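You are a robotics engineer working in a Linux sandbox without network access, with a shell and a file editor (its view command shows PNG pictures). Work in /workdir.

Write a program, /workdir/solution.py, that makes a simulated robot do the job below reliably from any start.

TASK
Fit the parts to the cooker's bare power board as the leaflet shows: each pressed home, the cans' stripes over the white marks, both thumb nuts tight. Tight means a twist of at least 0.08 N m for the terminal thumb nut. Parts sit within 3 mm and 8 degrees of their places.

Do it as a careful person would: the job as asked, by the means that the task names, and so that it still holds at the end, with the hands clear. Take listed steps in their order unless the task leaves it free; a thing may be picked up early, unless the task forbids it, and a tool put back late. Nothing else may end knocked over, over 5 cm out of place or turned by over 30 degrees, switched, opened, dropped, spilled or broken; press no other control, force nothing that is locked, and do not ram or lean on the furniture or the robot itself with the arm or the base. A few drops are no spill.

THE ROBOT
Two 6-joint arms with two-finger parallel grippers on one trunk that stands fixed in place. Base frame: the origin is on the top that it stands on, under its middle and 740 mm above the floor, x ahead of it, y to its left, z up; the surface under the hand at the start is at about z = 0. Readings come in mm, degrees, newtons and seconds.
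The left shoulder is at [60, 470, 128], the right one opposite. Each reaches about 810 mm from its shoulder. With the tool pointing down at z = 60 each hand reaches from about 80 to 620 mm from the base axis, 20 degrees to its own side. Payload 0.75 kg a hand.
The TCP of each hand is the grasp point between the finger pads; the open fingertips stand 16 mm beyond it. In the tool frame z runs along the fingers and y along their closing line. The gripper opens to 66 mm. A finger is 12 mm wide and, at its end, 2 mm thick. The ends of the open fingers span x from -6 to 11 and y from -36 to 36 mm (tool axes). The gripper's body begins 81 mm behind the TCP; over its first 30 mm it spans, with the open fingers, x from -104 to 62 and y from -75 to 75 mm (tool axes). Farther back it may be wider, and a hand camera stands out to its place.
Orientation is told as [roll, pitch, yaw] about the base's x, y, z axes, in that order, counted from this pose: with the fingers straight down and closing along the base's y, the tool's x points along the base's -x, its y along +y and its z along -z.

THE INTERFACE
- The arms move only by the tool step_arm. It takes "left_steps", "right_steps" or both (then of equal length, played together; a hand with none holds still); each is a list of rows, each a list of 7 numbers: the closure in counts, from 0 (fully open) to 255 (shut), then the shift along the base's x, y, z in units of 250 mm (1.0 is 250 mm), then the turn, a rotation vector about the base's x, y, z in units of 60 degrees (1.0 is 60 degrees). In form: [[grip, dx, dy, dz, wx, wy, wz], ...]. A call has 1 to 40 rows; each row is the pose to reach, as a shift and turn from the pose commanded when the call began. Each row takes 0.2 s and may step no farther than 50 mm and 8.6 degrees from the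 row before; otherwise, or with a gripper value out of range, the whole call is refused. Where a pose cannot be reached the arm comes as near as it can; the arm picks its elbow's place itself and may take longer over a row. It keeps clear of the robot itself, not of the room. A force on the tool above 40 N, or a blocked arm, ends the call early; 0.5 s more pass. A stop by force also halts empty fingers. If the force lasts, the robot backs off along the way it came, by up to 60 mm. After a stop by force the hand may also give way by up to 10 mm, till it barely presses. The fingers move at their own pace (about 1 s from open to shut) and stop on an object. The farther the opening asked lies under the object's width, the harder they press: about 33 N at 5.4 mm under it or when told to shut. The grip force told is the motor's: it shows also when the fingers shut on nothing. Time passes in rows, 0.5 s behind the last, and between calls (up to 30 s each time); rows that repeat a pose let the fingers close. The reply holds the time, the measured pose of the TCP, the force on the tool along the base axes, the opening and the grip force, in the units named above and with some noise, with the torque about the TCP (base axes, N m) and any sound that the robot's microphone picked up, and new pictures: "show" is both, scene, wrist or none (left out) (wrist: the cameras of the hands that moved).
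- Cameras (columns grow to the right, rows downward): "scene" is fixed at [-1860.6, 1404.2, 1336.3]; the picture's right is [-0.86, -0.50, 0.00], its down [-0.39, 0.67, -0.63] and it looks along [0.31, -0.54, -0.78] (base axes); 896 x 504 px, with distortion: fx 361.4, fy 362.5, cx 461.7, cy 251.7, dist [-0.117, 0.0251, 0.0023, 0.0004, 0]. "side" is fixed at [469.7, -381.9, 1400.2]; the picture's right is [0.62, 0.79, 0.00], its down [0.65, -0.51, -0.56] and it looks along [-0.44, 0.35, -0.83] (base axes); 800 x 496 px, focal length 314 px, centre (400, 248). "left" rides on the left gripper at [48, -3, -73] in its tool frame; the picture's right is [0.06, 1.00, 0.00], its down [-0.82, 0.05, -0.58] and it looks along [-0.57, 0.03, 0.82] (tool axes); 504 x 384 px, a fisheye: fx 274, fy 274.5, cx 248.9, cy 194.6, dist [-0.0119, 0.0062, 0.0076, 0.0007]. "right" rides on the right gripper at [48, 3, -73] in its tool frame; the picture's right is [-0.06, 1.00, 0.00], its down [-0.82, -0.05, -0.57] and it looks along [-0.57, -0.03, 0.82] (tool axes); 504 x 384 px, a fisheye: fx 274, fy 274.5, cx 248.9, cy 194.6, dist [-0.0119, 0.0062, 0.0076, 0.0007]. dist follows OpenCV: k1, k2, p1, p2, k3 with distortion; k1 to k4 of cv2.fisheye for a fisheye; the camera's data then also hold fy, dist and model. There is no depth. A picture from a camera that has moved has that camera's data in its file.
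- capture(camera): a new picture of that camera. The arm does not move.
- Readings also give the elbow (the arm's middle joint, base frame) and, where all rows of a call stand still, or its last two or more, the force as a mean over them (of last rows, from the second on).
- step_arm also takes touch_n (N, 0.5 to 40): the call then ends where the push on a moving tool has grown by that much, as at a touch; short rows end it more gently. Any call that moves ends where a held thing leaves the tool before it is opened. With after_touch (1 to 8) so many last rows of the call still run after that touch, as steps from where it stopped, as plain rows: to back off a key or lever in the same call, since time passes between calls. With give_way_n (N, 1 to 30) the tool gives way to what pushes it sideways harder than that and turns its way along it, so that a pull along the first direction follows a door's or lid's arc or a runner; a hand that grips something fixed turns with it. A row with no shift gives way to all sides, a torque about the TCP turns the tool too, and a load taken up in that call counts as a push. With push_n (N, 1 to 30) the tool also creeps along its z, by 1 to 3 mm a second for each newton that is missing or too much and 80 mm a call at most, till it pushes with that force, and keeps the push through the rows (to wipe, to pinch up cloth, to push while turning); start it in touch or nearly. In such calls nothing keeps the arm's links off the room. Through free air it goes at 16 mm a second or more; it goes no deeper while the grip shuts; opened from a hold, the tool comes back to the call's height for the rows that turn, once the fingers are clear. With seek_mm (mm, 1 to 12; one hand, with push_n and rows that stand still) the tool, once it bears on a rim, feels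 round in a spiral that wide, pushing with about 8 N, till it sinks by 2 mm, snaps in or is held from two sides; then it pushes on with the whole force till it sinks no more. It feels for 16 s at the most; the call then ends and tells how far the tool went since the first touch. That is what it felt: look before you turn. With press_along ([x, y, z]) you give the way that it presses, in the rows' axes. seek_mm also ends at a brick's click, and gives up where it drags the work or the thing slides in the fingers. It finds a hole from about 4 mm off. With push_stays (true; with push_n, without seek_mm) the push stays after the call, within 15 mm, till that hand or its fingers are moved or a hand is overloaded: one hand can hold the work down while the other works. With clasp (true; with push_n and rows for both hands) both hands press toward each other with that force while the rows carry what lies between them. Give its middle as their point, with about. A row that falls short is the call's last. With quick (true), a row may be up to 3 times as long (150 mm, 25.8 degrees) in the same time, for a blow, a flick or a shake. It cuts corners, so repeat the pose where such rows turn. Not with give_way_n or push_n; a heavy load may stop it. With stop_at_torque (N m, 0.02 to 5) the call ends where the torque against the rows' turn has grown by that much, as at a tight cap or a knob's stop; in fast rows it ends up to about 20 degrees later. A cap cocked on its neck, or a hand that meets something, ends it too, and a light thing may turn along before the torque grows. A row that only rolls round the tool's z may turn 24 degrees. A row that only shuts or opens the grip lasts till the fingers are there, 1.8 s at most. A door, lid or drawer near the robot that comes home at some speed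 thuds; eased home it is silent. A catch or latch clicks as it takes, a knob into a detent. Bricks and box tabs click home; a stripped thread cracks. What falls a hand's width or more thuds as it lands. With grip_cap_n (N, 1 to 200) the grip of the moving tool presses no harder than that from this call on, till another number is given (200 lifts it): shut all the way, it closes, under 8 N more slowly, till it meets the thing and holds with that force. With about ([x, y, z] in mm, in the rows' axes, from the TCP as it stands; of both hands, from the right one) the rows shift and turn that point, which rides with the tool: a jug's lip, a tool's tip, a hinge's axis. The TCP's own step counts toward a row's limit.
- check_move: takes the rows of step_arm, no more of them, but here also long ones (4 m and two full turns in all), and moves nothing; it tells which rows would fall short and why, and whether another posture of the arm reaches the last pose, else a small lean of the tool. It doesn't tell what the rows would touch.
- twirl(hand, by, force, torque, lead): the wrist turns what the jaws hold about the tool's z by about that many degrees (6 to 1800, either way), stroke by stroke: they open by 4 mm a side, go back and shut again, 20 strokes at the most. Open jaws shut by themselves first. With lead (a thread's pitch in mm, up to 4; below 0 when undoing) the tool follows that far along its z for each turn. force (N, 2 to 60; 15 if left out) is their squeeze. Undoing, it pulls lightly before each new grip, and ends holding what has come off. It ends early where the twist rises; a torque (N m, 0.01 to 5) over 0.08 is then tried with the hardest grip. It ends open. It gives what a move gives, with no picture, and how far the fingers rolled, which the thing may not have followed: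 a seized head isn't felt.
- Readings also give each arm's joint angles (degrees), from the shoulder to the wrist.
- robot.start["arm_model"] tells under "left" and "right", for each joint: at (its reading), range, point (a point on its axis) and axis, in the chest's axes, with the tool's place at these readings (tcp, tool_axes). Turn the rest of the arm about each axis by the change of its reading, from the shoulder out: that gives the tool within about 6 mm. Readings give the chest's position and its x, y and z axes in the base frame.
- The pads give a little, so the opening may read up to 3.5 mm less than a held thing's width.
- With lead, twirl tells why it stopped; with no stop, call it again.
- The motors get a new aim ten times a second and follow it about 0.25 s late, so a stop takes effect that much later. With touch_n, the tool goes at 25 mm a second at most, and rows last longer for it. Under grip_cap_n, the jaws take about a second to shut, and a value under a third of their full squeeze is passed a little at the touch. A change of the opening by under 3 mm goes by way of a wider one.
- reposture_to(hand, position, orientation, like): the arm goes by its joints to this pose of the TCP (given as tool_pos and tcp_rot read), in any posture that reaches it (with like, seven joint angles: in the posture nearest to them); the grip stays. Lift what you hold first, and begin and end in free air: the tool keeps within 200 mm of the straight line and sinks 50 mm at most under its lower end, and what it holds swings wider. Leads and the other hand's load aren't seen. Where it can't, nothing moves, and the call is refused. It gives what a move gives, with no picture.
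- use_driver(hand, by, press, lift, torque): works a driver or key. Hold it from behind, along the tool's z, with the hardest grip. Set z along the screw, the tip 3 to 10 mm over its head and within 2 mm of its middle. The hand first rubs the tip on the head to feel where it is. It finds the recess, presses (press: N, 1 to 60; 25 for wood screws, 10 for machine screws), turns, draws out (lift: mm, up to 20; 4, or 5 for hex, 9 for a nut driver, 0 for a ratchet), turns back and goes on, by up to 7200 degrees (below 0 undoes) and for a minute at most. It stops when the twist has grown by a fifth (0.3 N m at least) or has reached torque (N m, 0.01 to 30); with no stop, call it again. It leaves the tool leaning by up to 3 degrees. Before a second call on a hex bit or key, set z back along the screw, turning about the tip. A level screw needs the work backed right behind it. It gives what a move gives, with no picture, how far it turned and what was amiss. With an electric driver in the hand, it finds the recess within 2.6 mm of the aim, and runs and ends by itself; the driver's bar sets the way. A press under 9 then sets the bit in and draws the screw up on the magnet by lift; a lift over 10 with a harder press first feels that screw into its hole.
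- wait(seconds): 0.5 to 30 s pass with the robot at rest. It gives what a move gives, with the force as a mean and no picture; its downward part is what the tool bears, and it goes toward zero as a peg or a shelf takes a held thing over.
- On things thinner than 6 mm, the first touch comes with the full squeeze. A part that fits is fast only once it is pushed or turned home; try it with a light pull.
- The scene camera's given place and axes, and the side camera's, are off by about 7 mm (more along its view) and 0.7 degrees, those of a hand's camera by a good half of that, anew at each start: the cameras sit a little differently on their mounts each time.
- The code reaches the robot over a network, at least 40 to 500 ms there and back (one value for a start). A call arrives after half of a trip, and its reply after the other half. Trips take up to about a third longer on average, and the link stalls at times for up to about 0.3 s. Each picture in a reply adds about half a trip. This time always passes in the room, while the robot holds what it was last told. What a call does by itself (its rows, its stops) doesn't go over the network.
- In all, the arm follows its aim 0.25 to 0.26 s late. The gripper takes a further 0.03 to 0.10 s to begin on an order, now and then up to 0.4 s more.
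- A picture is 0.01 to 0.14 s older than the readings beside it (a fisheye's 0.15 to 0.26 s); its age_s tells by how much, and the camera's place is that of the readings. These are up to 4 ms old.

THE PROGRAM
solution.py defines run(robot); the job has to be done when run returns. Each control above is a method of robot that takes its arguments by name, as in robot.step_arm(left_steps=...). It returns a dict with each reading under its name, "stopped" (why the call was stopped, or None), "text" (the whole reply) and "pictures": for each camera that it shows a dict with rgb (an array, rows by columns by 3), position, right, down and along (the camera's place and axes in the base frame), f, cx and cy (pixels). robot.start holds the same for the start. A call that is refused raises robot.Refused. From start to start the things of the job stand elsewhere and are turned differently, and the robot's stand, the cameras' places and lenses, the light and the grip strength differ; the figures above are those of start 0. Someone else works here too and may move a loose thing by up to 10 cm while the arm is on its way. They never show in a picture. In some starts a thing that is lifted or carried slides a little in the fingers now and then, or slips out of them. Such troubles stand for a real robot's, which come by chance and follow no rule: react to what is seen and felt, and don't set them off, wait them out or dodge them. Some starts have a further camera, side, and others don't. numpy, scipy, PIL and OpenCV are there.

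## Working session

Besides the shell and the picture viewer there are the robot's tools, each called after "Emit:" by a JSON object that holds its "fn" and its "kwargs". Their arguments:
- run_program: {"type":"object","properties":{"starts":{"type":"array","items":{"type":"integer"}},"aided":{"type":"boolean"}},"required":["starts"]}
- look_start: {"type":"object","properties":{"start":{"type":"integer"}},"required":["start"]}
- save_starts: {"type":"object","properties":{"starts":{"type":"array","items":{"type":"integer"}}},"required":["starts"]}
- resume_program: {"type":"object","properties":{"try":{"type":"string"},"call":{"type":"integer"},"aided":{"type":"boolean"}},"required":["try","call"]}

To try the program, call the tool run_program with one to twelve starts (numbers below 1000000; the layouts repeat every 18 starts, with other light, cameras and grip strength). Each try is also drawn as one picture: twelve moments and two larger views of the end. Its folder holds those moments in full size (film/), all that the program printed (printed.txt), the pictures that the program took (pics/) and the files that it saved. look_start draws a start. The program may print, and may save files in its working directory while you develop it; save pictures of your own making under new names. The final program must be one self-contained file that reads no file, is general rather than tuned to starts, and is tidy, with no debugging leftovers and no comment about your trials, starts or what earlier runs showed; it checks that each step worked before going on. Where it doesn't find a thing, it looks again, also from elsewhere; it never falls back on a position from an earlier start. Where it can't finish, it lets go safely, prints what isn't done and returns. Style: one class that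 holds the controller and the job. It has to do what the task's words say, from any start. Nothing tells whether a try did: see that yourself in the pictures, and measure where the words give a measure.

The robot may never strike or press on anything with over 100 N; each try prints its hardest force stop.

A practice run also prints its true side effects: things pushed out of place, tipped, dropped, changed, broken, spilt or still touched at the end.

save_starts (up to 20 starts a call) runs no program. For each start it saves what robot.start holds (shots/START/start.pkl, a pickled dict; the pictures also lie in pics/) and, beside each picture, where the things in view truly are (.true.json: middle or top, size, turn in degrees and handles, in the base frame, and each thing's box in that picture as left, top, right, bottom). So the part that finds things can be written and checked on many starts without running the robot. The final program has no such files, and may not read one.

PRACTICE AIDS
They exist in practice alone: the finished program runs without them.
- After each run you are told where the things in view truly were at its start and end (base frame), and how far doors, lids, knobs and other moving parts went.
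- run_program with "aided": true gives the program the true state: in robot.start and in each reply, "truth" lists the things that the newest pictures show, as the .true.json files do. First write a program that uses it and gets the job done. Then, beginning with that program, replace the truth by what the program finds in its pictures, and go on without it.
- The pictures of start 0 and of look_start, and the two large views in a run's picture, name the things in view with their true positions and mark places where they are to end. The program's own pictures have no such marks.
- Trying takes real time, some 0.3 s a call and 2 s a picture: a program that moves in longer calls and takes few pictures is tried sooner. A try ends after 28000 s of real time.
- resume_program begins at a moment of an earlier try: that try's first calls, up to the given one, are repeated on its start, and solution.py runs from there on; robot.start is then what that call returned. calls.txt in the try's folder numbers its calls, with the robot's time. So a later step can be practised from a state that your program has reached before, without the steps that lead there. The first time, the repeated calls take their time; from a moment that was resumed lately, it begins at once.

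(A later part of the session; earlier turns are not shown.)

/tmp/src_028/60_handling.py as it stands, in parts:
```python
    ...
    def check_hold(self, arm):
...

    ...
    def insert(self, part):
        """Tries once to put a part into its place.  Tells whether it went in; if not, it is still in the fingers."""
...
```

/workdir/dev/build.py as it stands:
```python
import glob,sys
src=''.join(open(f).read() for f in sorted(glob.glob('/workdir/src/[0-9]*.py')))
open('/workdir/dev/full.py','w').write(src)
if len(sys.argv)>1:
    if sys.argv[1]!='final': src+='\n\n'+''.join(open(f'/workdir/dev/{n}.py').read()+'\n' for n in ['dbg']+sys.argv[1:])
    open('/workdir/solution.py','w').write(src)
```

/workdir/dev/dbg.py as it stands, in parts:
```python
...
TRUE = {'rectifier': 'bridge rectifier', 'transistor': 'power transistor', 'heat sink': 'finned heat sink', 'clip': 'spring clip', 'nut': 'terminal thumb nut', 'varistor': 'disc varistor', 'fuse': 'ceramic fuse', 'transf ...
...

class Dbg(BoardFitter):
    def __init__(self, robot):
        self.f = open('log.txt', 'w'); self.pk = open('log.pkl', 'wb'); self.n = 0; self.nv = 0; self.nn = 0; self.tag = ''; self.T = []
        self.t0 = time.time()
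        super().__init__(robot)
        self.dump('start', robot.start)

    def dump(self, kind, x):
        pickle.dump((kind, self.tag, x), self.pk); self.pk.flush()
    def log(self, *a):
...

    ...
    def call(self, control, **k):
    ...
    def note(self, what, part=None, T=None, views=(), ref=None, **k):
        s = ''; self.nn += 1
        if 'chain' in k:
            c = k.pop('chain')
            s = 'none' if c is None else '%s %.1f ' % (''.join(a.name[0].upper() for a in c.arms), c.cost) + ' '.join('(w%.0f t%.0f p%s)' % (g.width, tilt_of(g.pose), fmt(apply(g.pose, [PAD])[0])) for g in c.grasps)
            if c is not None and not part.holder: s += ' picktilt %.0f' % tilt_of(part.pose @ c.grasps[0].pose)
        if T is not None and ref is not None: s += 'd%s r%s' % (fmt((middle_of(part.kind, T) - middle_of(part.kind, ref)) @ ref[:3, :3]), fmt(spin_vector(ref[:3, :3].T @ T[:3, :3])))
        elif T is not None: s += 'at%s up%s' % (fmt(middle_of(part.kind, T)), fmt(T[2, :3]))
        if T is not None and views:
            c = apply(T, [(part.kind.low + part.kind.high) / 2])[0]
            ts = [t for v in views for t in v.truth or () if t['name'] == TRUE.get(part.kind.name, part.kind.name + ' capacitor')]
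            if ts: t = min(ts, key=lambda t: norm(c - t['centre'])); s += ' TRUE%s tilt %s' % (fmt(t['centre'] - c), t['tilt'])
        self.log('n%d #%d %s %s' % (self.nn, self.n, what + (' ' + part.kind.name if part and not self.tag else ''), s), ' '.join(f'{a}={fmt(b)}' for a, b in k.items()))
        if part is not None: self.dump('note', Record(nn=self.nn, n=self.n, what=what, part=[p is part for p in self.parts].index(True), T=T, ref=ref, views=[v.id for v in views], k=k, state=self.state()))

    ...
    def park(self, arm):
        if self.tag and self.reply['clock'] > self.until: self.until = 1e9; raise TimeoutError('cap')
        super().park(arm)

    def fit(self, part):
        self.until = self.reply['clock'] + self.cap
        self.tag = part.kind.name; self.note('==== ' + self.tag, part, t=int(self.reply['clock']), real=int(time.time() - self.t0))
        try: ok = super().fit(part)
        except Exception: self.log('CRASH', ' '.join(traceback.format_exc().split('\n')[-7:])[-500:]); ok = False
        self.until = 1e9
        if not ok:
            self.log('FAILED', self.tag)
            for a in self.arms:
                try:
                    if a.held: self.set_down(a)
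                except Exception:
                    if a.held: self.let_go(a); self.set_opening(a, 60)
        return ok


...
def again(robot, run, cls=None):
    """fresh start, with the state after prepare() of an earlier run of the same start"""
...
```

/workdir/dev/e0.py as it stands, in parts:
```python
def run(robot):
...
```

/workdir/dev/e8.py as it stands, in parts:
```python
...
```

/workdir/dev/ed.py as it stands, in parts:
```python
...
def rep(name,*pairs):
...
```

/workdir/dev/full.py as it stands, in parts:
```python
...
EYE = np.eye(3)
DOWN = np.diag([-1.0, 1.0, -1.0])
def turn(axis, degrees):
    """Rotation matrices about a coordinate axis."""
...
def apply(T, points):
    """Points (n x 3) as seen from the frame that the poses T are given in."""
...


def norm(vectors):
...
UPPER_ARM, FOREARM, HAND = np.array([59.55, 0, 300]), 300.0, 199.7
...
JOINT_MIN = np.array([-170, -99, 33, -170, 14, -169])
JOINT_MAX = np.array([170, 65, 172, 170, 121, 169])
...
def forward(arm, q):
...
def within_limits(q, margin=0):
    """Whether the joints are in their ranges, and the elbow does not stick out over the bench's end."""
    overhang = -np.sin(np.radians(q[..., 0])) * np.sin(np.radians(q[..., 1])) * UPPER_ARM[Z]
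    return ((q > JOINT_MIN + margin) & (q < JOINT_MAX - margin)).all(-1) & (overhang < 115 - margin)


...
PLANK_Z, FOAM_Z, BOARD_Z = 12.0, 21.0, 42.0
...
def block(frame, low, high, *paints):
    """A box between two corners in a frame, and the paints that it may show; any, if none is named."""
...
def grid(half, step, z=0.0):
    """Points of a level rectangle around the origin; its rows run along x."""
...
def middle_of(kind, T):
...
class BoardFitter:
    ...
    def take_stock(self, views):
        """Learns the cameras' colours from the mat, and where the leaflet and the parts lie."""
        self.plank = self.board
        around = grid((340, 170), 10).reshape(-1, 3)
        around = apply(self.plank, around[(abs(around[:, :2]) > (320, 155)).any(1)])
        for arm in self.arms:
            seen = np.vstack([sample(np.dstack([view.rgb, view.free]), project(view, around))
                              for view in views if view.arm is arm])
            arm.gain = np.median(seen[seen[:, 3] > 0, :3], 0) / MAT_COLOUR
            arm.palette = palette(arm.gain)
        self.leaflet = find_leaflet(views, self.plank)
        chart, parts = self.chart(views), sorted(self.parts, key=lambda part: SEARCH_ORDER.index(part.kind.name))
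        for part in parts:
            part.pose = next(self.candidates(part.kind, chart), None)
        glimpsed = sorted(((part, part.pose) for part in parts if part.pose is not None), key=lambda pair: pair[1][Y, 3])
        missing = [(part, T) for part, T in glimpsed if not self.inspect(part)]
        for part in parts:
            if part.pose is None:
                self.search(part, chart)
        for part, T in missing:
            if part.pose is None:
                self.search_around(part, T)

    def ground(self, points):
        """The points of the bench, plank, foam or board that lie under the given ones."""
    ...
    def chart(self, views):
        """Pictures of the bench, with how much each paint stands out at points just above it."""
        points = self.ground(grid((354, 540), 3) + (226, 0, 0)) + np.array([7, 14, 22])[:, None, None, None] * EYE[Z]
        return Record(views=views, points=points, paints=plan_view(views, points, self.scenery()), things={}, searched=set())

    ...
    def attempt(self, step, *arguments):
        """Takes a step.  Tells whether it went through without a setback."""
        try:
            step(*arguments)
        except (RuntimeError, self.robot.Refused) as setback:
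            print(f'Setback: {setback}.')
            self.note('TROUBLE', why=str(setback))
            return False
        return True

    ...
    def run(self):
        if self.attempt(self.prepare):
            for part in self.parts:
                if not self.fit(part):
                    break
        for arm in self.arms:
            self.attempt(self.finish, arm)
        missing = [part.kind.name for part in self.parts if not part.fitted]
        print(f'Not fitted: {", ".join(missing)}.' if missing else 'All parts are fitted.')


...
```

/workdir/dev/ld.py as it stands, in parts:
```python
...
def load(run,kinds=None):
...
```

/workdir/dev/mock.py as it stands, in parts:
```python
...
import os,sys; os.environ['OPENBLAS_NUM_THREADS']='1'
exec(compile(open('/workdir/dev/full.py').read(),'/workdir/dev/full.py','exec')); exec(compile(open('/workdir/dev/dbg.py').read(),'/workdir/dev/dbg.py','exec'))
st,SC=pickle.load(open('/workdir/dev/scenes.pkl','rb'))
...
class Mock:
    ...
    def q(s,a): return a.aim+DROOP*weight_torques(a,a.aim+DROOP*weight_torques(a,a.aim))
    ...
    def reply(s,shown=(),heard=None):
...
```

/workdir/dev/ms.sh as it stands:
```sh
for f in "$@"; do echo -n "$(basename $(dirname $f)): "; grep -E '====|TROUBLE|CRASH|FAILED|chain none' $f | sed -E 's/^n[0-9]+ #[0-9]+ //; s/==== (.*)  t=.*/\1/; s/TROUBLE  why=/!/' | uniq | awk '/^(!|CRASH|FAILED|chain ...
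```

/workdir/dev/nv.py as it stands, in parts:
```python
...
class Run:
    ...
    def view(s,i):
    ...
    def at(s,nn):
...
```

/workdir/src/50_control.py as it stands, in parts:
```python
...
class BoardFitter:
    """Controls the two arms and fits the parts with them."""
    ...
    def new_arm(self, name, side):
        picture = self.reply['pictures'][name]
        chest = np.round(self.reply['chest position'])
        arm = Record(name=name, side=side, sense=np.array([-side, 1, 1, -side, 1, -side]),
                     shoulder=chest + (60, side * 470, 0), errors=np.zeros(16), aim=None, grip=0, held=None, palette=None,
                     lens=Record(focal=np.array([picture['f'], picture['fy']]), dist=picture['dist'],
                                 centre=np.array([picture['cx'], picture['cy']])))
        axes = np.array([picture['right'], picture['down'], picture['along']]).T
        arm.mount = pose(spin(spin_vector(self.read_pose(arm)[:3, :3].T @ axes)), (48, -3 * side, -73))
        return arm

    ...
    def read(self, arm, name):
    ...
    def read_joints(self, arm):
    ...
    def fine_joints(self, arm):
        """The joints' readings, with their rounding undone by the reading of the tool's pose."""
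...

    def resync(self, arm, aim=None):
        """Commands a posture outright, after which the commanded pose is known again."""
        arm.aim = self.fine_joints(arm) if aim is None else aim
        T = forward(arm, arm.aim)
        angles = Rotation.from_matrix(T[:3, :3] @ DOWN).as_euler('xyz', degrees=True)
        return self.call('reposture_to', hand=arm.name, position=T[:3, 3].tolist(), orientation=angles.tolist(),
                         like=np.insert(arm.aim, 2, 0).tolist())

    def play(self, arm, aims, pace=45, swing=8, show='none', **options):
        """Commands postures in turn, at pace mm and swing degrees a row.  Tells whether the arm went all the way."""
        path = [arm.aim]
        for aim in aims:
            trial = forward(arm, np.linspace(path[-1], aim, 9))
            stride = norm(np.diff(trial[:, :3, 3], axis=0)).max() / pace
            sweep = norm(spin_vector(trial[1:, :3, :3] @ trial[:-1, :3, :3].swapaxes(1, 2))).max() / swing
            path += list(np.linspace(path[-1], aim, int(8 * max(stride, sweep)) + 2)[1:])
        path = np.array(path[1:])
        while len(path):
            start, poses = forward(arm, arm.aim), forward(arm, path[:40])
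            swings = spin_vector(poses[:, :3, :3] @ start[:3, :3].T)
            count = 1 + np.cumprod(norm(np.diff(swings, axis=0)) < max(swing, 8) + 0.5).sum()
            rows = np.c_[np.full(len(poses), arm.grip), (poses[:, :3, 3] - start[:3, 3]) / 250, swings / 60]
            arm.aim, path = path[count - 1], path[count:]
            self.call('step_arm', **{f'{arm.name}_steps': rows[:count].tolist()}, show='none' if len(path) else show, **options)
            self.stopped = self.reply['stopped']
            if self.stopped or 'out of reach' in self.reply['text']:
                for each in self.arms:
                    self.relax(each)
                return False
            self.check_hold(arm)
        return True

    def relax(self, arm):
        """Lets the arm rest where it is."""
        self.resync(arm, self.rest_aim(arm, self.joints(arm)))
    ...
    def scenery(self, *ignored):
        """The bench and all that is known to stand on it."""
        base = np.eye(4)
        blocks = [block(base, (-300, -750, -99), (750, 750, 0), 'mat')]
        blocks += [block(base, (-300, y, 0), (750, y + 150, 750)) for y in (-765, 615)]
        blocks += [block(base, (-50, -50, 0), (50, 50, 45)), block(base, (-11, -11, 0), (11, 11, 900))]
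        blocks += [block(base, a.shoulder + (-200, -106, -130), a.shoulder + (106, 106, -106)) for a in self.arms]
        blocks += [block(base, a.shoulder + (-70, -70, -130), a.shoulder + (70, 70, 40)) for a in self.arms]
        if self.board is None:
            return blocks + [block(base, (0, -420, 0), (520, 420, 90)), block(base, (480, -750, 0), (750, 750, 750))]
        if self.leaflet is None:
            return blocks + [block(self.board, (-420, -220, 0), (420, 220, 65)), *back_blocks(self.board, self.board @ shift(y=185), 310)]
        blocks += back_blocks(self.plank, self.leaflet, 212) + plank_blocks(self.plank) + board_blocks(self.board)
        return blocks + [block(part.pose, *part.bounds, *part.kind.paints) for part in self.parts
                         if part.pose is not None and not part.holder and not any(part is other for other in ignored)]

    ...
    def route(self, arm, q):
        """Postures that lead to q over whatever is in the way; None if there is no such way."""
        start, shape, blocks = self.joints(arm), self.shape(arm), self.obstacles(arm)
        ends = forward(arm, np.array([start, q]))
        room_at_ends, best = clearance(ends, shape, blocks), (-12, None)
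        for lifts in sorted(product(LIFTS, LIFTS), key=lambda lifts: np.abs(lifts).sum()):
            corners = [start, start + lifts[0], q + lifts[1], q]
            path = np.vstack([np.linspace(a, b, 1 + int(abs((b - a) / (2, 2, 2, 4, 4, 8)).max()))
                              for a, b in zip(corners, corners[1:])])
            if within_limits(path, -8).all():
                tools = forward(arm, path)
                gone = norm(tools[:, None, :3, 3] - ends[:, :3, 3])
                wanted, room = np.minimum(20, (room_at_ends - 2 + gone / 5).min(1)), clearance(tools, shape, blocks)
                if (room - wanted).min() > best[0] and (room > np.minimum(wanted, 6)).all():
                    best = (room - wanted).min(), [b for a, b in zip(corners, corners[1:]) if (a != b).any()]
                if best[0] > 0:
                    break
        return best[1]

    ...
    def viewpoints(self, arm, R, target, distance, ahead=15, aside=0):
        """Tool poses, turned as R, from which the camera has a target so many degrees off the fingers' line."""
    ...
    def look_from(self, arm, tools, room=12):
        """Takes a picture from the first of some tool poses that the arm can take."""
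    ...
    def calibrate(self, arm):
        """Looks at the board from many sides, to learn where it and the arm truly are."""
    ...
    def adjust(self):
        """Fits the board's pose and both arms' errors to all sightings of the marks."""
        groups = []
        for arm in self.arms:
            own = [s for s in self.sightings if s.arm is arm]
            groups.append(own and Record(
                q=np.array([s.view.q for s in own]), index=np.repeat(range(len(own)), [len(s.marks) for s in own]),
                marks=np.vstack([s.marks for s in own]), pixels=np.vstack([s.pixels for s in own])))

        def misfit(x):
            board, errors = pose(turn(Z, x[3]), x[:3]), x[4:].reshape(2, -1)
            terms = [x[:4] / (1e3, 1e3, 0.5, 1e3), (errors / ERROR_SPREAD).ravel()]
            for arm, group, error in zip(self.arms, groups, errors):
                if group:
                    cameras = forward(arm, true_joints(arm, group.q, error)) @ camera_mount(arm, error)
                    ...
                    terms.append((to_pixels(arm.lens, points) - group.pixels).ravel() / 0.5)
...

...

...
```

```bash
cd /workdir/dev; cat > e_.py <<'E'
from ed import *
rep('10','''    """Whether the joints are in their ranges, and the elbow does not stick out over the bench's end."""
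    overhang = -np.sin(np.radians(q[..., 0])) * np.sin(np.radians(q[..., 1])) * UPPER_ARM[Z]
    return ((q > JOINT_MIN + margin) & (q < JOINT_MAX - margin)).all(-1) & (overhang < 115 - margin)''',
'''    """Whether the joints are in their ranges, the elbow is over the bench, and the wrist is not behind the robot's post."""
    waist, shoulder, elbow = np.radians(np.moveaxis(q, -1, 0)[:3])
    overhang = -np.sin(waist) * np.sin(shoulder) * UPPER_ARM[Z]
    reach = UPPER_ARM[X] * np.cos(shoulder) + UPPER_ARM[Z] * np.sin(shoulder) + FOREARM * np.sin(shoulder + elbow)
    clear = (overhang < 115 - margin) & ((np.cos(waist) > 0) | (reach * np.sin(waist) < 400 - margin))
    return ((q > JOINT_MIN + margin) & (q < JOINT_MAX - margin)).all(-1) & clear''')
rep('50','''            if within_limits(path, -8).all():
''','''            allowed = within_limits(path, -8)
            if allowed[allowed.argmax():].all():
''',
'''    def resync(self, arm, aim=None):
        """Commands a posture outright, after which the commanded pose is known again."""
        arm.aim = self.fine_joints(arm) if aim is None else aim
        T = forward(arm, arm.aim)
        angles = Rotation.from_matrix(T[:3, :3] @ DOWN).as_euler('xyz', degrees=True)
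        return self.call('reposture_to', hand=arm.name, position=T[:3, 3].tolist(), orientation=angles.tolist(),
                         like=np.insert(arm.aim, 2, 0).tolist())
''','''    def resync(self, arm, aim):
        """Commands a posture outright; unless the robot refuses that, the commanded pose is exactly known again."""
        arm.aim, arm.adrift, T = aim, False, forward(arm, aim)
        angles = Rotation.from_matrix(T[:3, :3] @ DOWN).as_euler('xyz', degrees=True)
        try:
            self.call('reposture_to', hand=arm.name, position=T[:3, 3].tolist(), orientation=angles.tolist(),
                      like=np.insert(aim, 2, 0).tolist())
        except self.robot.Refused:
            arm.adrift = True
''',
'''            self.check_hold(arm)
        return True
''','''            self.check_hold(arm)
        if arm.adrift:
            self.resync(arm, arm.aim)
        return True
''',
'aim=None, grip=0, held=None, palette=None,\n                     lens','aim=None, adrift=True, grip=0, held=None,\n                     palette=None, lens',
"block(base, (-11, -11, 0), (11, 11, 900))","block(base, (-20, -20, 0), (20, 20, 900))")
rep('55','''        points = self.ground(grid((354, 540), 3) + (226, 0, 0)) + np.array([7, 14, 22])[:, None, None, None] * EYE[Z]''',
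'''        points = self.ground(apply(self.plank, grid((531, 339), 3) - (0, 21, 0))) + np.array([7, 14, 22])[:, None, None, None] * EYE[Z]''')
E
python3 e_.py; grep -n "resync" ../src/*.py dbg.py mock.py e0.py e7.py e8.py; cat e0.py; cat ../src/60_handling.py
```

```text
../src/50_control.py:110:    def resync(self, arm, aim):
../src/50_control.py:143:            self.resync(arm, arm.aim)
../src/50_control.py:148:        self.resync(arm, self.rest_aim(arm, self.joints(arm)))
../src/70_job.py:118:            self.resync(arm)
dbg.py:119:    for a in F.arms: a.grip = 0; F.resync(a)
mock.py:55:    for a in F.arms: a.gain=np.ones(3); a.palette=palette(a.gain); F.resync(a); 
def run(robot):
    F = Dbg(robot); F.prepare()
    for part in F.parts:
        if F.reply['clock'] < 3900: F.fit(part)
    for arm in F.arms: F.finish(arm)
    # ---- holding parts

    def take(self, arm, part, grasp):
        """Closes the fingers on a part that lies between them."""
        off = inverse(part.pose @ grasp.pose) @ self.tool(arm)
        opening = self.set_opening(arm, 0)
        self.note('take', part, off=off[:3, 3], opening=opening, width=grasp.width)
        if not max(grasp.width - 4, 1.5) < opening < grasp.width + 1:
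            return False
        if part.holder:
            part.holder.held = None
        arm.held, part.holder, part.width, part.faintest = part, arm, grasp.width, STILL_THERE
        part.in_hand = inverse(grasp.pose @ shift(off[X, 3], 0, off[Z, 3]))
        return True

    def let_go(self, arm):
        """Notes that the arm's part is now on its own."""
        part = arm.held
        arm.held, part.holder, part.pose = None, None, self.tool(arm) @ part.in_hand
        return part

    def check_hold(self, arm):
        if arm.held and self.read(arm, 'opening') < 1.5:
            part = self.let_go(arm)
            part.pose[Z, 3] = self.ground(part.pose[None, :3, 3])[0, Z]
            raise RuntimeError(f'the {part.kind.name} left the fingers')

    def hold_of(self, part):
        """The grasp in which a part is held now, as a set of one."""
        return np.rec.fromrecords([(inverse(part.in_hand), part.width, False, 0)], GRASP)

    def feel(self, part, view, just_taken=True):
        """Corrects how a part lies in the fingers from their own camera, and notes whether it seems to have slid."""
        kind, tool = part.kind, view.pose @ inverse(view.mount)
        T = tool @ part.in_hand
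        patches = [patch_of(view, middle_of(kind, T), kind.radius + 20, self.obstacles(view.arm))]
        doubt = (doubt_of((1.2, 1.5, 0.05), 0, patches[0].axes) + doubt_of(0, (0, 0, 8 * kind.striped), T)
                 + doubt_of(0, (1, 3, 2) if just_taken and not kind.faint else (0.5, 1, 1), tool))
        fits = [refine(patches, kind, tool @ slip @ part.in_hand, doubt) for slip in SLIPS]
        scores, shares = np.array([likeness(patches, kind, fit) for fit in fits]).T
        best = np.argmax(np.where((scores > scores[0] + 5 + 0.1 * abs(scores[0])) & (shares > shares[0] + 0.05), scores, -np.inf))
        seen = twisted_pose(patches, kind, fits[best]) if kind.striped and part.in_hand[X, X] < -0.4 else fits[best]
        moved, turned = gap(kind, fits[best], T)
        self.note('feel', part, seen, [view], T, best=best, score=scores[best], share=shares[best])
        part.slid = moved > 2.2 or turned > 6 + 7 * kind.striped or shares[best] < part.faintest
        part.in_hand, part.faintest = inverse(tool) @ seen, min(0.6 * shares[best], STILL_THERE)

    def close_on(self, arm, part, grasp, opening, doubt, reach=0, **options):
        """Brings the open fingers around a part, by sight, and shuts them."""
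        kind, depth = part.kind, depth_of(part.kind, grasp)
        self.set_opening(arm, opening)
        self.go(arm, part.pose @ grasp.pose @ shift(z=-max(32, depth + 12)), show='wrist')
        view = self.view(arm)
        patches = [patch_of(view, middle_of(kind, part.pose), kind.radius + 15, self.obstacles(arm, part))]
        T = shifted_pose(patches, kind, part.pose, grid((reach, reach), 3) @ patches[0].axes.T, doubt)
        share = likeness(patches, kind, T)[1]
        self.note('pregrasp', part, T, [view], part.pose, share=share, opening=opening)
        if share > STILL_THERE:
            part.pose = T
        elif not part.holder:
            raise RuntimeError(f'the {kind.name} is no longer where it was')
        part.share, tool = None, part.pose @ grasp.pose
        self.creep(arm, tool @ shift(z=-3 - depth), 0.9)
        if self.creep(arm, tool, **options) > 4 or not self.take(arm, part, grasp):
            self.withdraw(arm, opening)
            raise RuntimeError(f'the {arm.name} hand missed the {kind.name}')

    def pick(self, arm, part, grasp):
        slack = np.array([2.5, 4, 5.5, 7])
        room = self.room_to_pick(part, np.array([part.pose @ grasp.pose] * len(slack)), grasp.width + 2 * slack)
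        opening = grasp.width + 2 * slack[np.argmax(np.minimum(room, slack) - 4 / slack)]
        self.park(self.other(arm))
        if arm is not self.nearer_arm(middle_of(part.kind, part.pose)):
            patches = self.look_at(part, [], arm)
            part.pose = shifted_pose(patches, part.kind, part.pose, grid((3, 3), 3), doubt_of(3, 1)) if patches else part.pose
        part.failures.append(grasp.pose)
        self.close_on(arm, part, grasp, opening, doubt_of((1.5, 1.5, 1.1), (0.5, 0.5, 2)), touch_n=25)
        tool = part.pose @ grasp.pose
        part.stuck = not (self.rock_loose(arm, part) if part.stuck else self.lift(arm, tool))
        if part.stuck:
            self.slide(arm, tool, pace=8)
            self.let_go(arm)
            self.withdraw(arm, opening)
            raise RuntimeError(f'the {part.kind.name} sticks fast')
        self.feel(part, self.view(arm))
        part.pressed = False
        part.failures.pop()

    def lift(self, arm, tool):
        """Lifts the hand from a pose.  Tells whether nothing holds it back."""
        for height, lag, options in ((16, 10, dict(pace=5, rest=False)), (45, 6, dict(pace=15, show='wrist'))):
            self.slide(arm, shift(z=height) @ tool, **options)
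            if (self.tool(arm) - tool)[Z, 3] < height - lag and self.read(arm, 'wrist_force')[Z] < -14:
                return False
        return True

    def rock_loose(self, arm, part):
        """Levers a part whose pins stick in the foam to and fro over the edge of its foot.  Tells whether it came free."""
        start, foot = self.tool(arm), part.pose[:3, 3]
        lever = (foot - apply(start, [PAD])[0]) * (1, 1, 0)
        way = lever if norm(lever) > 8 else start[:3, Y] * (start[:3, Y] @ (self.nearer_foam(foot) - foot))
        angles = 45 * np.sin(np.linspace(0, 4 * np.pi, 41))
        leans = pose(spin(np.outer(angles, unit(np.cross(EYE[Z], way)))), foot) @ shift(*-foot)
        dips = foot[Z] - apply(leans @ part.pose, part.kind.skins[1].points)[..., Z].min(1)
        tools, lifts = leans @ start, np.maximum.accumulate(dips) + np.linspace(0, 6, len(leans))
        q, rise = backward(arm, tools), 0
        clear = (within_limits(q) & (abs(q - q[0]).max(1) < 100)
                 & (clearance(shift(z=12) @ tools, hand_shape(part.width), self.obstacles(arm)) > 0))
        for tool, lift in zip(tools[clear], lifts[clear]):
            self.move(arm, [backward(arm, shift(z=min(lift, rise + 11)) @ tool)] * 5, rest=False, pace=6, swing=4)
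            rise = apply(self.tool(arm) - tool, [PAD])[0, Z]
            if rise > 18:
                break
        part.sure = False
        return self.lift(arm, shift(z=rise) @ start)

    def withdraw(self, arm, opening):
        """Opens the fingers and draws them back."""
        self.set_opening(arm, opening)
        self.slide(arm, self.tool(arm) @ shift(z=-38), pace=8)

    def set_down(self, arm):
        """Lays the arm's part on a free spot of the mat."""
        part, blocks = arm.held, self.scenery()
        spots = grid((150, 380), 15, 29).reshape(-1, 3) + (300, 0, 0)
        spots = spots[abs(norm(spots - arm.shoulder) - 360) < 140]
        tools = pose(turn(Z, bearing(spots - arm.shoulder)) @ DOWN, spots)
        tools[:, Z, 3] = max(apply(part.in_hand, part.kind.points)[:, Z].max(), 17)
        room = distances(spots[:, None] + grid((45, 45), 15).reshape(-1, 3), blocks).mean(1)
        room += clearance(shift(z=30) @ tools, self.shape(arm), blocks) + distances(apply(tools, BODY_POINTS), blocks).min(1)
        tool = tools[np.argmax(room - norm(spots - self.board[:3, 3]) / 300)]
        self.park(self.other(arm))
        self.go(arm, shift(z=35) @ tool)
        self.slide(arm, tool, pace=6)
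        self.withdraw(arm, self.let_go(arm).width + 10)

    def nudge(self, part):
        """Pushes a fallen part a little way toward free ground with the shut fingertips.  Tells whether it could."""
        arm, blocks = self.nearer_arm(part.pose[:3, 3]), self.scenery(part)
        points, middle = apply(part.pose, part.kind.skins[1].points), middle_of(part.kind, part.pose)
        low, high = points[:, Z].min(), points[:, Z].max()
        around, strokes, costs = [b for b in blocks if b.high[Z] > low + 4], [], []
        for heading in range(0, 360, 20):
            way = turn(Z, heading)[:, X]
            room = min(distances(points + 12 * way, around).min(), 15)
            for z, lean, roll in product(np.linspace(high - 1.5, low + 5.5, 5), (0, 25, -25), (0, 90, 180, 270)):
                touch = ((middle - points) @ way + (points[:, Z] - z) / 2)[points[:, Z] > z - 1.5].max() + (2 if roll % 180 else 5)
                tips = np.r_[middle[:2], z] + np.outer((-5 - touch, 14 - touch), way)
                strokes.append(pose(turn(Z, heading) @ turn(Y, lean) @ turn(Z, roll) @ DOWN, tips) @ shift(*-TIP))
                costs.append((z - low) / 8 + abs(lean) / 25 + 2 * (roll % 180 == 0) - room if room > 5 else np.inf)
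        for tools in np.swapaxes(strokes, 0, 1):
            costs = costs + posture_costs(arm, tools, 30) + tightness(room_to_grip(tools, np.zeros(len(tools)), blocks), -1, 2) / 3
        if part.pose[Z, Z] > 0.9 and low > 8 or np.isinf(costs.min()):
            return False
        start, end = shift(z=-1.5) @ strokes[costs.argmin()]
        self.note('nudge', part, start=apply(start, [TIP])[0], end=apply(end, [TIP])[0], middle=middle, tilt=tilt_of(start), cost=costs.min())
        self.park(self.other(arm))
        self.set_opening(arm, 0)
        self.go(arm, start @ shift(z=-35))
        self.creep(arm, start @ shift(z=-8), 1.2)
        self.slide(arm, start, pace=5)
        self.slide(arm, end, pace=2)
        self.withdraw(arm, 0)
        self.park(arm)
        part.pose, part.share, part.failures = shift(*(end - start)[:3, 3] / 2) @ part.pose, None, []
        return True

    # ---- from hand to hand

    def examine(self, part, between):
        """Holds a part up to the other hand, which looks at it from around the given pose and learns how it is held."""
        kind, giver, taker = part.kind, part.holder, self.other(part.holder)
        self.park(taker)
        if not any(self.travel(giver, backward(giver, tool)) for tool in self.meetings(giver, between)[:3]):
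            raise RuntimeError('the hands found no place to meet')
        self.set_opening(taker, 60)
        T, views = self.tool(giver) @ part.in_hand, []
        pivot = self.tool(giver) @ between @ shift(*PAD)
        for swing in ((28, 0, 0), (-28, 0, 0), (0, 25, 0)):
            turns = pose(spin(np.outer((1, 0.7, 0.4, 0), swing)))
            tools = np.vstack([pivot @ turns @ shift(z=-back) for back in (55, 75, 100)])
            views.append(self.look_from(taker, tools, 8))
        views = [view for view in views if view]
        if not views:
            raise RuntimeError(f'the {taker.name} hand found no view of the {kind.name}')
        patches = [patch_of(view, middle_of(kind, T), kind.radius + 20, self.obstacles(taker, part)) for view in views]
        part.pose = held_pose(patches, part, self.tool(giver))
        if kind.round and kind.pins and (inverse(T) @ views[-1].pose)[Z, 3] < -70:
            part.pose = twisted_pose(patches, kind, part.pose)
        self.note('examine', part, part.pose, views, T, sure=part.sure, slid=part.slid, sc=np.array(likeness(patches, kind, part.pose)) * (1, 100))
        part.in_hand = between_pads(kind, inverse(self.tool(giver)) @ part.pose, part.in_hand)
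        part.sure, part.slid = True, False
        return gap(kind, part.pose, T)

    def show(self, part):
        """Lets the other camera find out how a part lies in the fingers."""
        swings = (-150, 150) * bool(part.kind.round and part.kind.pins) + (-110, 110, -135, 135)
        for swing, roll in product(swings, (90, -90, 0, 180)):
            between = shift(*PAD) @ pose(turn(Y, swing) @ turn(Z, roll)) @ shift(*-PAD)
            if len(self.meetings(part.holder, between)) > 3:
                self.examine(part, between)
                break

    def hand_over(self, part, grasp):
        """Passes a part to the other hand, unless it turns out to lie otherwise than was thought."""
        giver, taker, width = part.holder, self.other(part.holder), part.width
        moved, turned = self.examine(part, part.in_hand @ grasp.pose)
        if moved < 7 and turned < 12:
            self.close_on(taker, part, grasp, grasp.width + 6, doubt_of(1.2, 0.7), 3)
            self.withdraw(giver, width + 6)
            self.feel(part, self.view(taker))

    # ---- fitting

    def push(self, arm, q, force, level=0, moving=True):
        """Aims at a posture so that, once there, the fingers still press down with a force; held up at a level above it,
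        they press harder but not sideways.  Tells how high they stay."""
        rise = jacobian(arm, q, apply(forward(arm, q), [PAD])[0])[Z]
        bending = COMPLIANCE * np.degrees(rise) / 1000
        aim = self.rest_aim(arm, raised(arm, q, level)) - bending * (force + level / (bending @ rise))
        self.play(arm, [aim + friction(arm, q) * SHOULDER * moving] * 3, pace=5)
        return apply(self.tool(arm) - forward(arm, q), [PAD])[0, Z]

    def press(self, part, arm, q, height=0, blocked=np.inf):
        """Presses a part down ever harder from a height until it snaps in, unless it stays blocked.  Tells how high it ends."""
        before = len(self.sounds)
        for force in (-1, 5, 10, 14, 18, 22):
            last, height = height, self.push(arm, q, force, max(height - 1.5, 0))
            sounds = self.sounds[before:]
            self.note('push', force=force, off=apply(self.tool(arm) - forward(arm, q), [PAD])[0], sounds=sounds, F=self.read(arm, 'wrist_force'))
            if self.stopped or sounds.rfind('snap') > sounds.rfind('pop') or height < -4 or force > 8 and height > max(blocked, last - 1):
                break
        self.push(arm, self.joints(arm), 2, moving=False)
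        part.fast |= 'snap' in self.sounds[before:]
        return height

    def hover(self, part, way, trial):
        """Holds a part just over its place, by sight, unless it has slid.  Gives the posture in which it is seated."""
        kind, arm = part.kind, part.holder
        level = 2 if kind.faint else kind.entry - 1.5
        tips = [(x, y, -PIN) for x, y in kind.pins] or [(x * (not kind.round), 0, 0) for x in (-5, 5)]
        for look in range(4):
            view, place = self.view(arm), self.places(part)[way]
            place = shift(z=level) @ self.anchor(view, place[:3, 3]) @ place @ trial
            self.feel(part, view, just_taken=False)
            entering = self.line(arm, self.joints(arm), place @ inverse(part.in_hand))[-1]
            above = forward(arm, raised(arm, entering, kind.entry + 2.5 - level))
            miss = apply((self.tool(arm) - above) @ part.in_hand, tips)
            self.note('hover', miss=miss.mean(0))
            if part.slid or norm(miss * (1, 1, 0.3)).max() < 0.55 + 0.2 * look:
                break
            self.creep(arm, above, 0.4)
        return raised(arm, steered(arm, self.joints(arm), apply(part.in_hand, tips), apply(place, tips)), -level)

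    def insert(self, part):
        """Tries once to put a part into its place.  Tells whether it went in; if not, it is still in the fingers."""
        kind, arm = part.kind, part.holder
        way = self.fitting_costs(arm, part, self.hold_of(part)).argmin()
        place = self.places(part)[way]
        trials = [(x, y, yaw) for x, y, yaw in TRIALS if not yaw or kind.round and kind.pins
                  and within_limits(backward(arm, place @ pose(turn(Z, yaw)) @ inverse(part.in_hand)))]
        x, y, yaw = trials[part.misses % len(trials)]
        # The heat sink comes down a little way off the parts that it is to stand against.
        lee = EYE[Y] * (kind.name == 'heat sink')
        aside = turn(Z, bearing(part.in_hand[Y]) - 90) @ (x, y, 0) + 0.6 * lee
        self.park(self.other(arm))
        self.go(arm, place @ pose(turn(Z, yaw), 3 * lee + (0, 0, 36)) @ inverse(part.in_hand), show='wrist')
        seated = self.hover(part, way, pose(turn(Z, yaw), aside))
        if not part.slid:
            if kind.name == 'nut':
                short = kind.entry - 3 - self.push(arm, raised(arm, seated, 3), 1)
                self.note('nut', short=short, off=apply(self.tool(arm) - forward(arm, seated), [PAD])[0])
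                self.relax(arm)
            else:
                height = PIN - 2.5 + self.push(arm, raised(arm, seated, PIN - 2.5), 0) if kind.pins else 0
                short = kind.entry - self.press(part, arm, seated, height, kind.entry - 2.3)
            if part.fast or (0.7 if kind.name == 'nut' else 3.8) < short < kind.entry + 4:
                self.withdraw(arm, self.let_go(arm).width + 3)
                return True
            if kind.pins and not any((x, y, yaw)):
                # The height at which the pins met the board tells how far along the line of sight the part is held.
                sight = part.in_hand[:3, 3] - arm.mount[:3, 3]
                part.in_hand = shift(*sight * np.clip(short, -3, 1) / min(self.tool(arm)[Z, :3] @ sight, -40)) @ part.in_hand
            part.misses += 1
            part.sure = part.misses < 2 or any(trials[part.misses % len(trials)])
        self.slide(arm, shift(z=25) @ self.tool(arm), pace=8)
        return False

    def press_home(self, part):
        """Presses with the shut fingertips on top of a part that stands in its place."""
        top = self.board @ part.place @ shift(*np.mean(part.kind.pins or [(0, 0)], 0), part.kind.high[Z])
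        tools = top @ pose(turn(Z, np.array([60, 90, 120, 240, 270, 300])) @ DOWN) @ shift(*-TIP)
        room = room_to_grip(tools, np.zeros(len(tools)), self.scenery(part))
        costs = np.array([posture_costs(arm, tools, 30) + np.minimum(tightness(room, -9, 3), 9) for arm in self.arms])
        side, best = np.unravel_index(costs.argmin(), costs.shape)
        arm, tool = self.arms[side], tools[best]
        self.park(self.other(arm))
        self.set_opening(arm, 0)
        self.go(arm, shift(z=30) @ tool)
        self.creep(arm, forward(arm, raised(arm, backward(arm, tool), 11)))
        height = self.press(part, arm, backward(arm, tool))
        self.slide(arm, shift(z=35) @ tool, pace=10)
        self.note('pressed home', part, name=part.kind.name, height=height, sounds=self.sounds)
        part.pressed = True

    def tighten(self, part):
        """Screws down a nut that sits on its stud, stroke by stroke, until two strokes in a row meet the twist asked for."""
        arm, stops = self.nearer_arm(part.pose[:3, 3]), 0
        start, stroke = np.outer((-100, 195), ROLL * arm.sense)

        def over_stud(moved=np.eye(4)):
            spot = apply(moved @ self.board @ part.place, [(0, 0, TIP[Z] + 1)])[0]
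            return np.r_[backward(arm, pose(DOWN, spot))[:5], 0] + start
        self.park(self.other(arm))
        self.set_opening(arm, 28)
        self.go(arm, shift(z=24) @ forward(arm, over_stud()))
        q = over_stud(self.anchor(self.view(arm), part.pose[:3, 3]))
        self.creep(arm, forward(arm, q), 0.4)
        for _ in range(16):
            gripped = self.set_opening(arm, 0, grip_cap_n=20) > 12
            self.play(arm, [arm.aim + stroke], swing=5 if stops else 8, stop_at_torque=TWIST)
            stopped = str(self.stopped)
            self.note('stroke', q5=self.joints(arm)[5], off=(self.tool(arm) - forward(arm, q))[:3, 3], op=self.read(arm, 'opening'), stopped=stopped[:70])
            stops = stops + 1 if 'torque' in stopped else 0
            self.set_opening(arm, 28, grip_cap_n=200)
            if stops == 2 or not gripped:
                break
            self.move(arm, [q], swing=20, quick=True)
            self.settle(arm, q, 0.5)
        self.withdraw(arm, 28)
        part.fast = stops == 2
```

```bash
cd /workdir/dev; cat > e_.py <<'E'
from ed import *
rep('70','''        for arm in self.arms:
            self.resync(arm)
        for arm in self.arms:
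            self.calibrate(arm)
''','''        """Learns where the arms, the board and the parts are."""
        for arm in self.arms:
            self.calibrate(arm)
''',
'''        if self.attempt(self.prepare):
''','''        for arm in self.arms:
            self.resync(arm, self.fine_joints(arm))
        if any(self.attempt(self.prepare) for _ in range(3)):
''',
'''        except (RuntimeError, self.robot.Refused) as setback:''','''        except Exception as setback:''')
rep('55','''        self.plank = self.board
''','''        self.plank = self.board
        for part in self.parts:
            part.pose = part.share = None
''')
E
python3 e_.py; sed -i 's/F.resync(a)/F.resync(a, F.fine_joints(a))/' dbg.py mock.py
python3 - <<'E'
s=open('/workdir/dev/dbg.py').read()
s=s.replace("raise TimeoutError('cap')","raise Cap('cap')").replace("class Dbg(BoardFitter):","class Cap(BaseException): pass\n\n\nclass Dbg(BoardFitter):").replace("except Exception: self.log('CRASH'","except (Exception, Cap): self.log('CRASH'")
s=s.replace("        s = ''; self.nn += 1\n","        s = ''; self.nn += 1\n        if what == 'TROUBLE' and not isinstance(sys.exc_info()[1], RuntimeError): self.log('CRASH', ' '.join(traceback.format_exc().split('\\n')[-9:])[-700:])\n")
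open('/workdir/dev/dbg.py','w').write(s)
open('/workdir/dev/e0.py','w').write('''def run(robot):
    F = Dbg(robot); F.cap = 900
    for a in F.arms: F.resync(a, F.fine_joints(a))
    assert any(F.attempt(F.prepare) for _ in range(2))
    for part in F.parts:
        if F.reply['clock'] < 4200: F.fit(part)
    F.tag = ''
    for arm in F.arms: F.attempt(F.finish, arm)
    print('NOT FITTED', [p.kind.name for p in F.parts if not p.fitted])
''')
E
python3 build.py; cat > t1.py <<'E'
from nv import *
seen=set(); bad=0
for d in sorted(glob.glob('/workdir/runs/0*_start*/log.pkl')):
    s=int(d.split('start')[1].split('/')[0])
    if s in seen: continue
    try: k,_,st=pickle.load(open(d,'rb'))
    except Exception: continue
    if k!='start' or st['clock']>0: continue
    seen.add(s)
    F=BoardFitter(Record(start=st)); Q={a.name:F.read_joints(a) for a in F.arms}; Q0=dict(Q)
    F.joints=lambda a:Q[a.name]
    def move(a,path,**k): Q[a.name]=path[-1]; F.last=path; return True
    F.move=move; F.view=lambda a:True
    L,R=F.arms; F.park(R); okp=Q['right'] is not Q0['right']
    ok=F.look_from(L,F.viewpoints(L, turn(X, -np.arange(10, 50, 10)) @ DOWN, np.array([260,0,BOARD_Z]), 220))
    if not(okp and ok) or min(Q0['left'][2],Q0['right'][2])<33: print(s,okp,ok,Q0,st['left_tool_pos'],st['right_tool_pos'],len(F.last))
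print(len(seen))
E
timeout 400 python3 t1.py
```

```text
5 True True {'left': array([ 55.3,  37.9,  32.7,   0.1, 110.2,  55.2]), 'right': array([ 49.8,   5.5,  72.9,   0. , 102.2,  49.6])} [350.8, 49.4, 228.0] [305.4, -180.0, 281.3] 1
29 True True {'left': array([ 62.4,  37.8,  24.6,   0. , 118.6,  62.3]), 'right': array([40.7,  7.7, 79.8,  0. , 93. , 40.5])} [288.8, 33.0, 268.4] [361.0, -210.9, 230.3] 1
32 True True {'left': array([ 63.3,  38.7,  31.3,   0. , 110.8,  63.3]), 'right': array([ 36.5, -10.8,  89.6,  -0.1, 101.7,  36.4])} [290.1, 11.4, 227.4] [297.9, -294.5, 292.4] 1
47 True True {'left': array([ 62.2,  35.2,  29.2,   0. , 116.6,  62.2]), 'right': array([ 49. ,  -0.1,  71.4,   0. , 109.2,  48.9])} [288.2, 37.9, 269.3] [283.9, -212.3, 324.5] 1
82 True True {'left': array([ 55.9,  45.3,  18.9,   0. , 116.7,  55.8]), 'right': array([17.5,  3. , 86. , -0.1, 91.6, 17.3])} [352.6, 37.7, 227.7] [415.7, -357.9, 230.0] 1
84 True True {'left': array([ 64. ,  48. ,  13.6,   0. , 119.1,  63.9]), 'right': array([  3.4, -18.3,  94.9,  -0.1, 103.7,   3.6])} [290.0, -1.2, 227.3] [312.6, -455.4, 301.2] 1
60
```

```bash
cd /workdir/dev; cat > t2.py <<'E'
from nv import *
for n in sys.argv[1:]:
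    R=Run(n); F=R.F
    nn=min(R.N); R.at(nn); V=[R.view(i) for i in R.survey]
    T={}
    for v in V:
        for t in v.truth or (): T[t['name'],tuple(np.round(np.array(t['centre'])/20))]=t
    F.inspect=lambda p:True; F.search=lambda *a:True
    F.take_stock(V)
    out=[]
    for p in F.parts:
        ts=[t for t in T.values() if t['name']==TRUE.get(p.kind.name,p.kind.name+' capacitor')]
        d=None if p.pose is None else min([norm(middle_of(p.kind,p.pose)-t['centre']) for t in ts],default=-1)
        if d is None or not 0<d<15: out.append((p.kind.name,d))
    print(n,out)
E
timeout 550 python3 t2.py 28:81 28:88 28:85 28:83 28:87
```

```text
28:81 []
28:88 []
28:85 [('nut', np.float64(374.9746287207386)), ('fuse', -1)]
28:83 []
28:87 []
```

```bash
cd /workdir/dev; python3 build.py e0; rm -rf /tmp/src_029; cp -r ../src /tmp/src_029; timeout 500 python3 mock.py "range(29,30)" "range(18)" fast; bash ms.sh ../runs/m_start29/log.txt; df -h /workdir | tail -1
```

```text
m_start29: 
/dev/vda        252G   17G   65G  21% /
```

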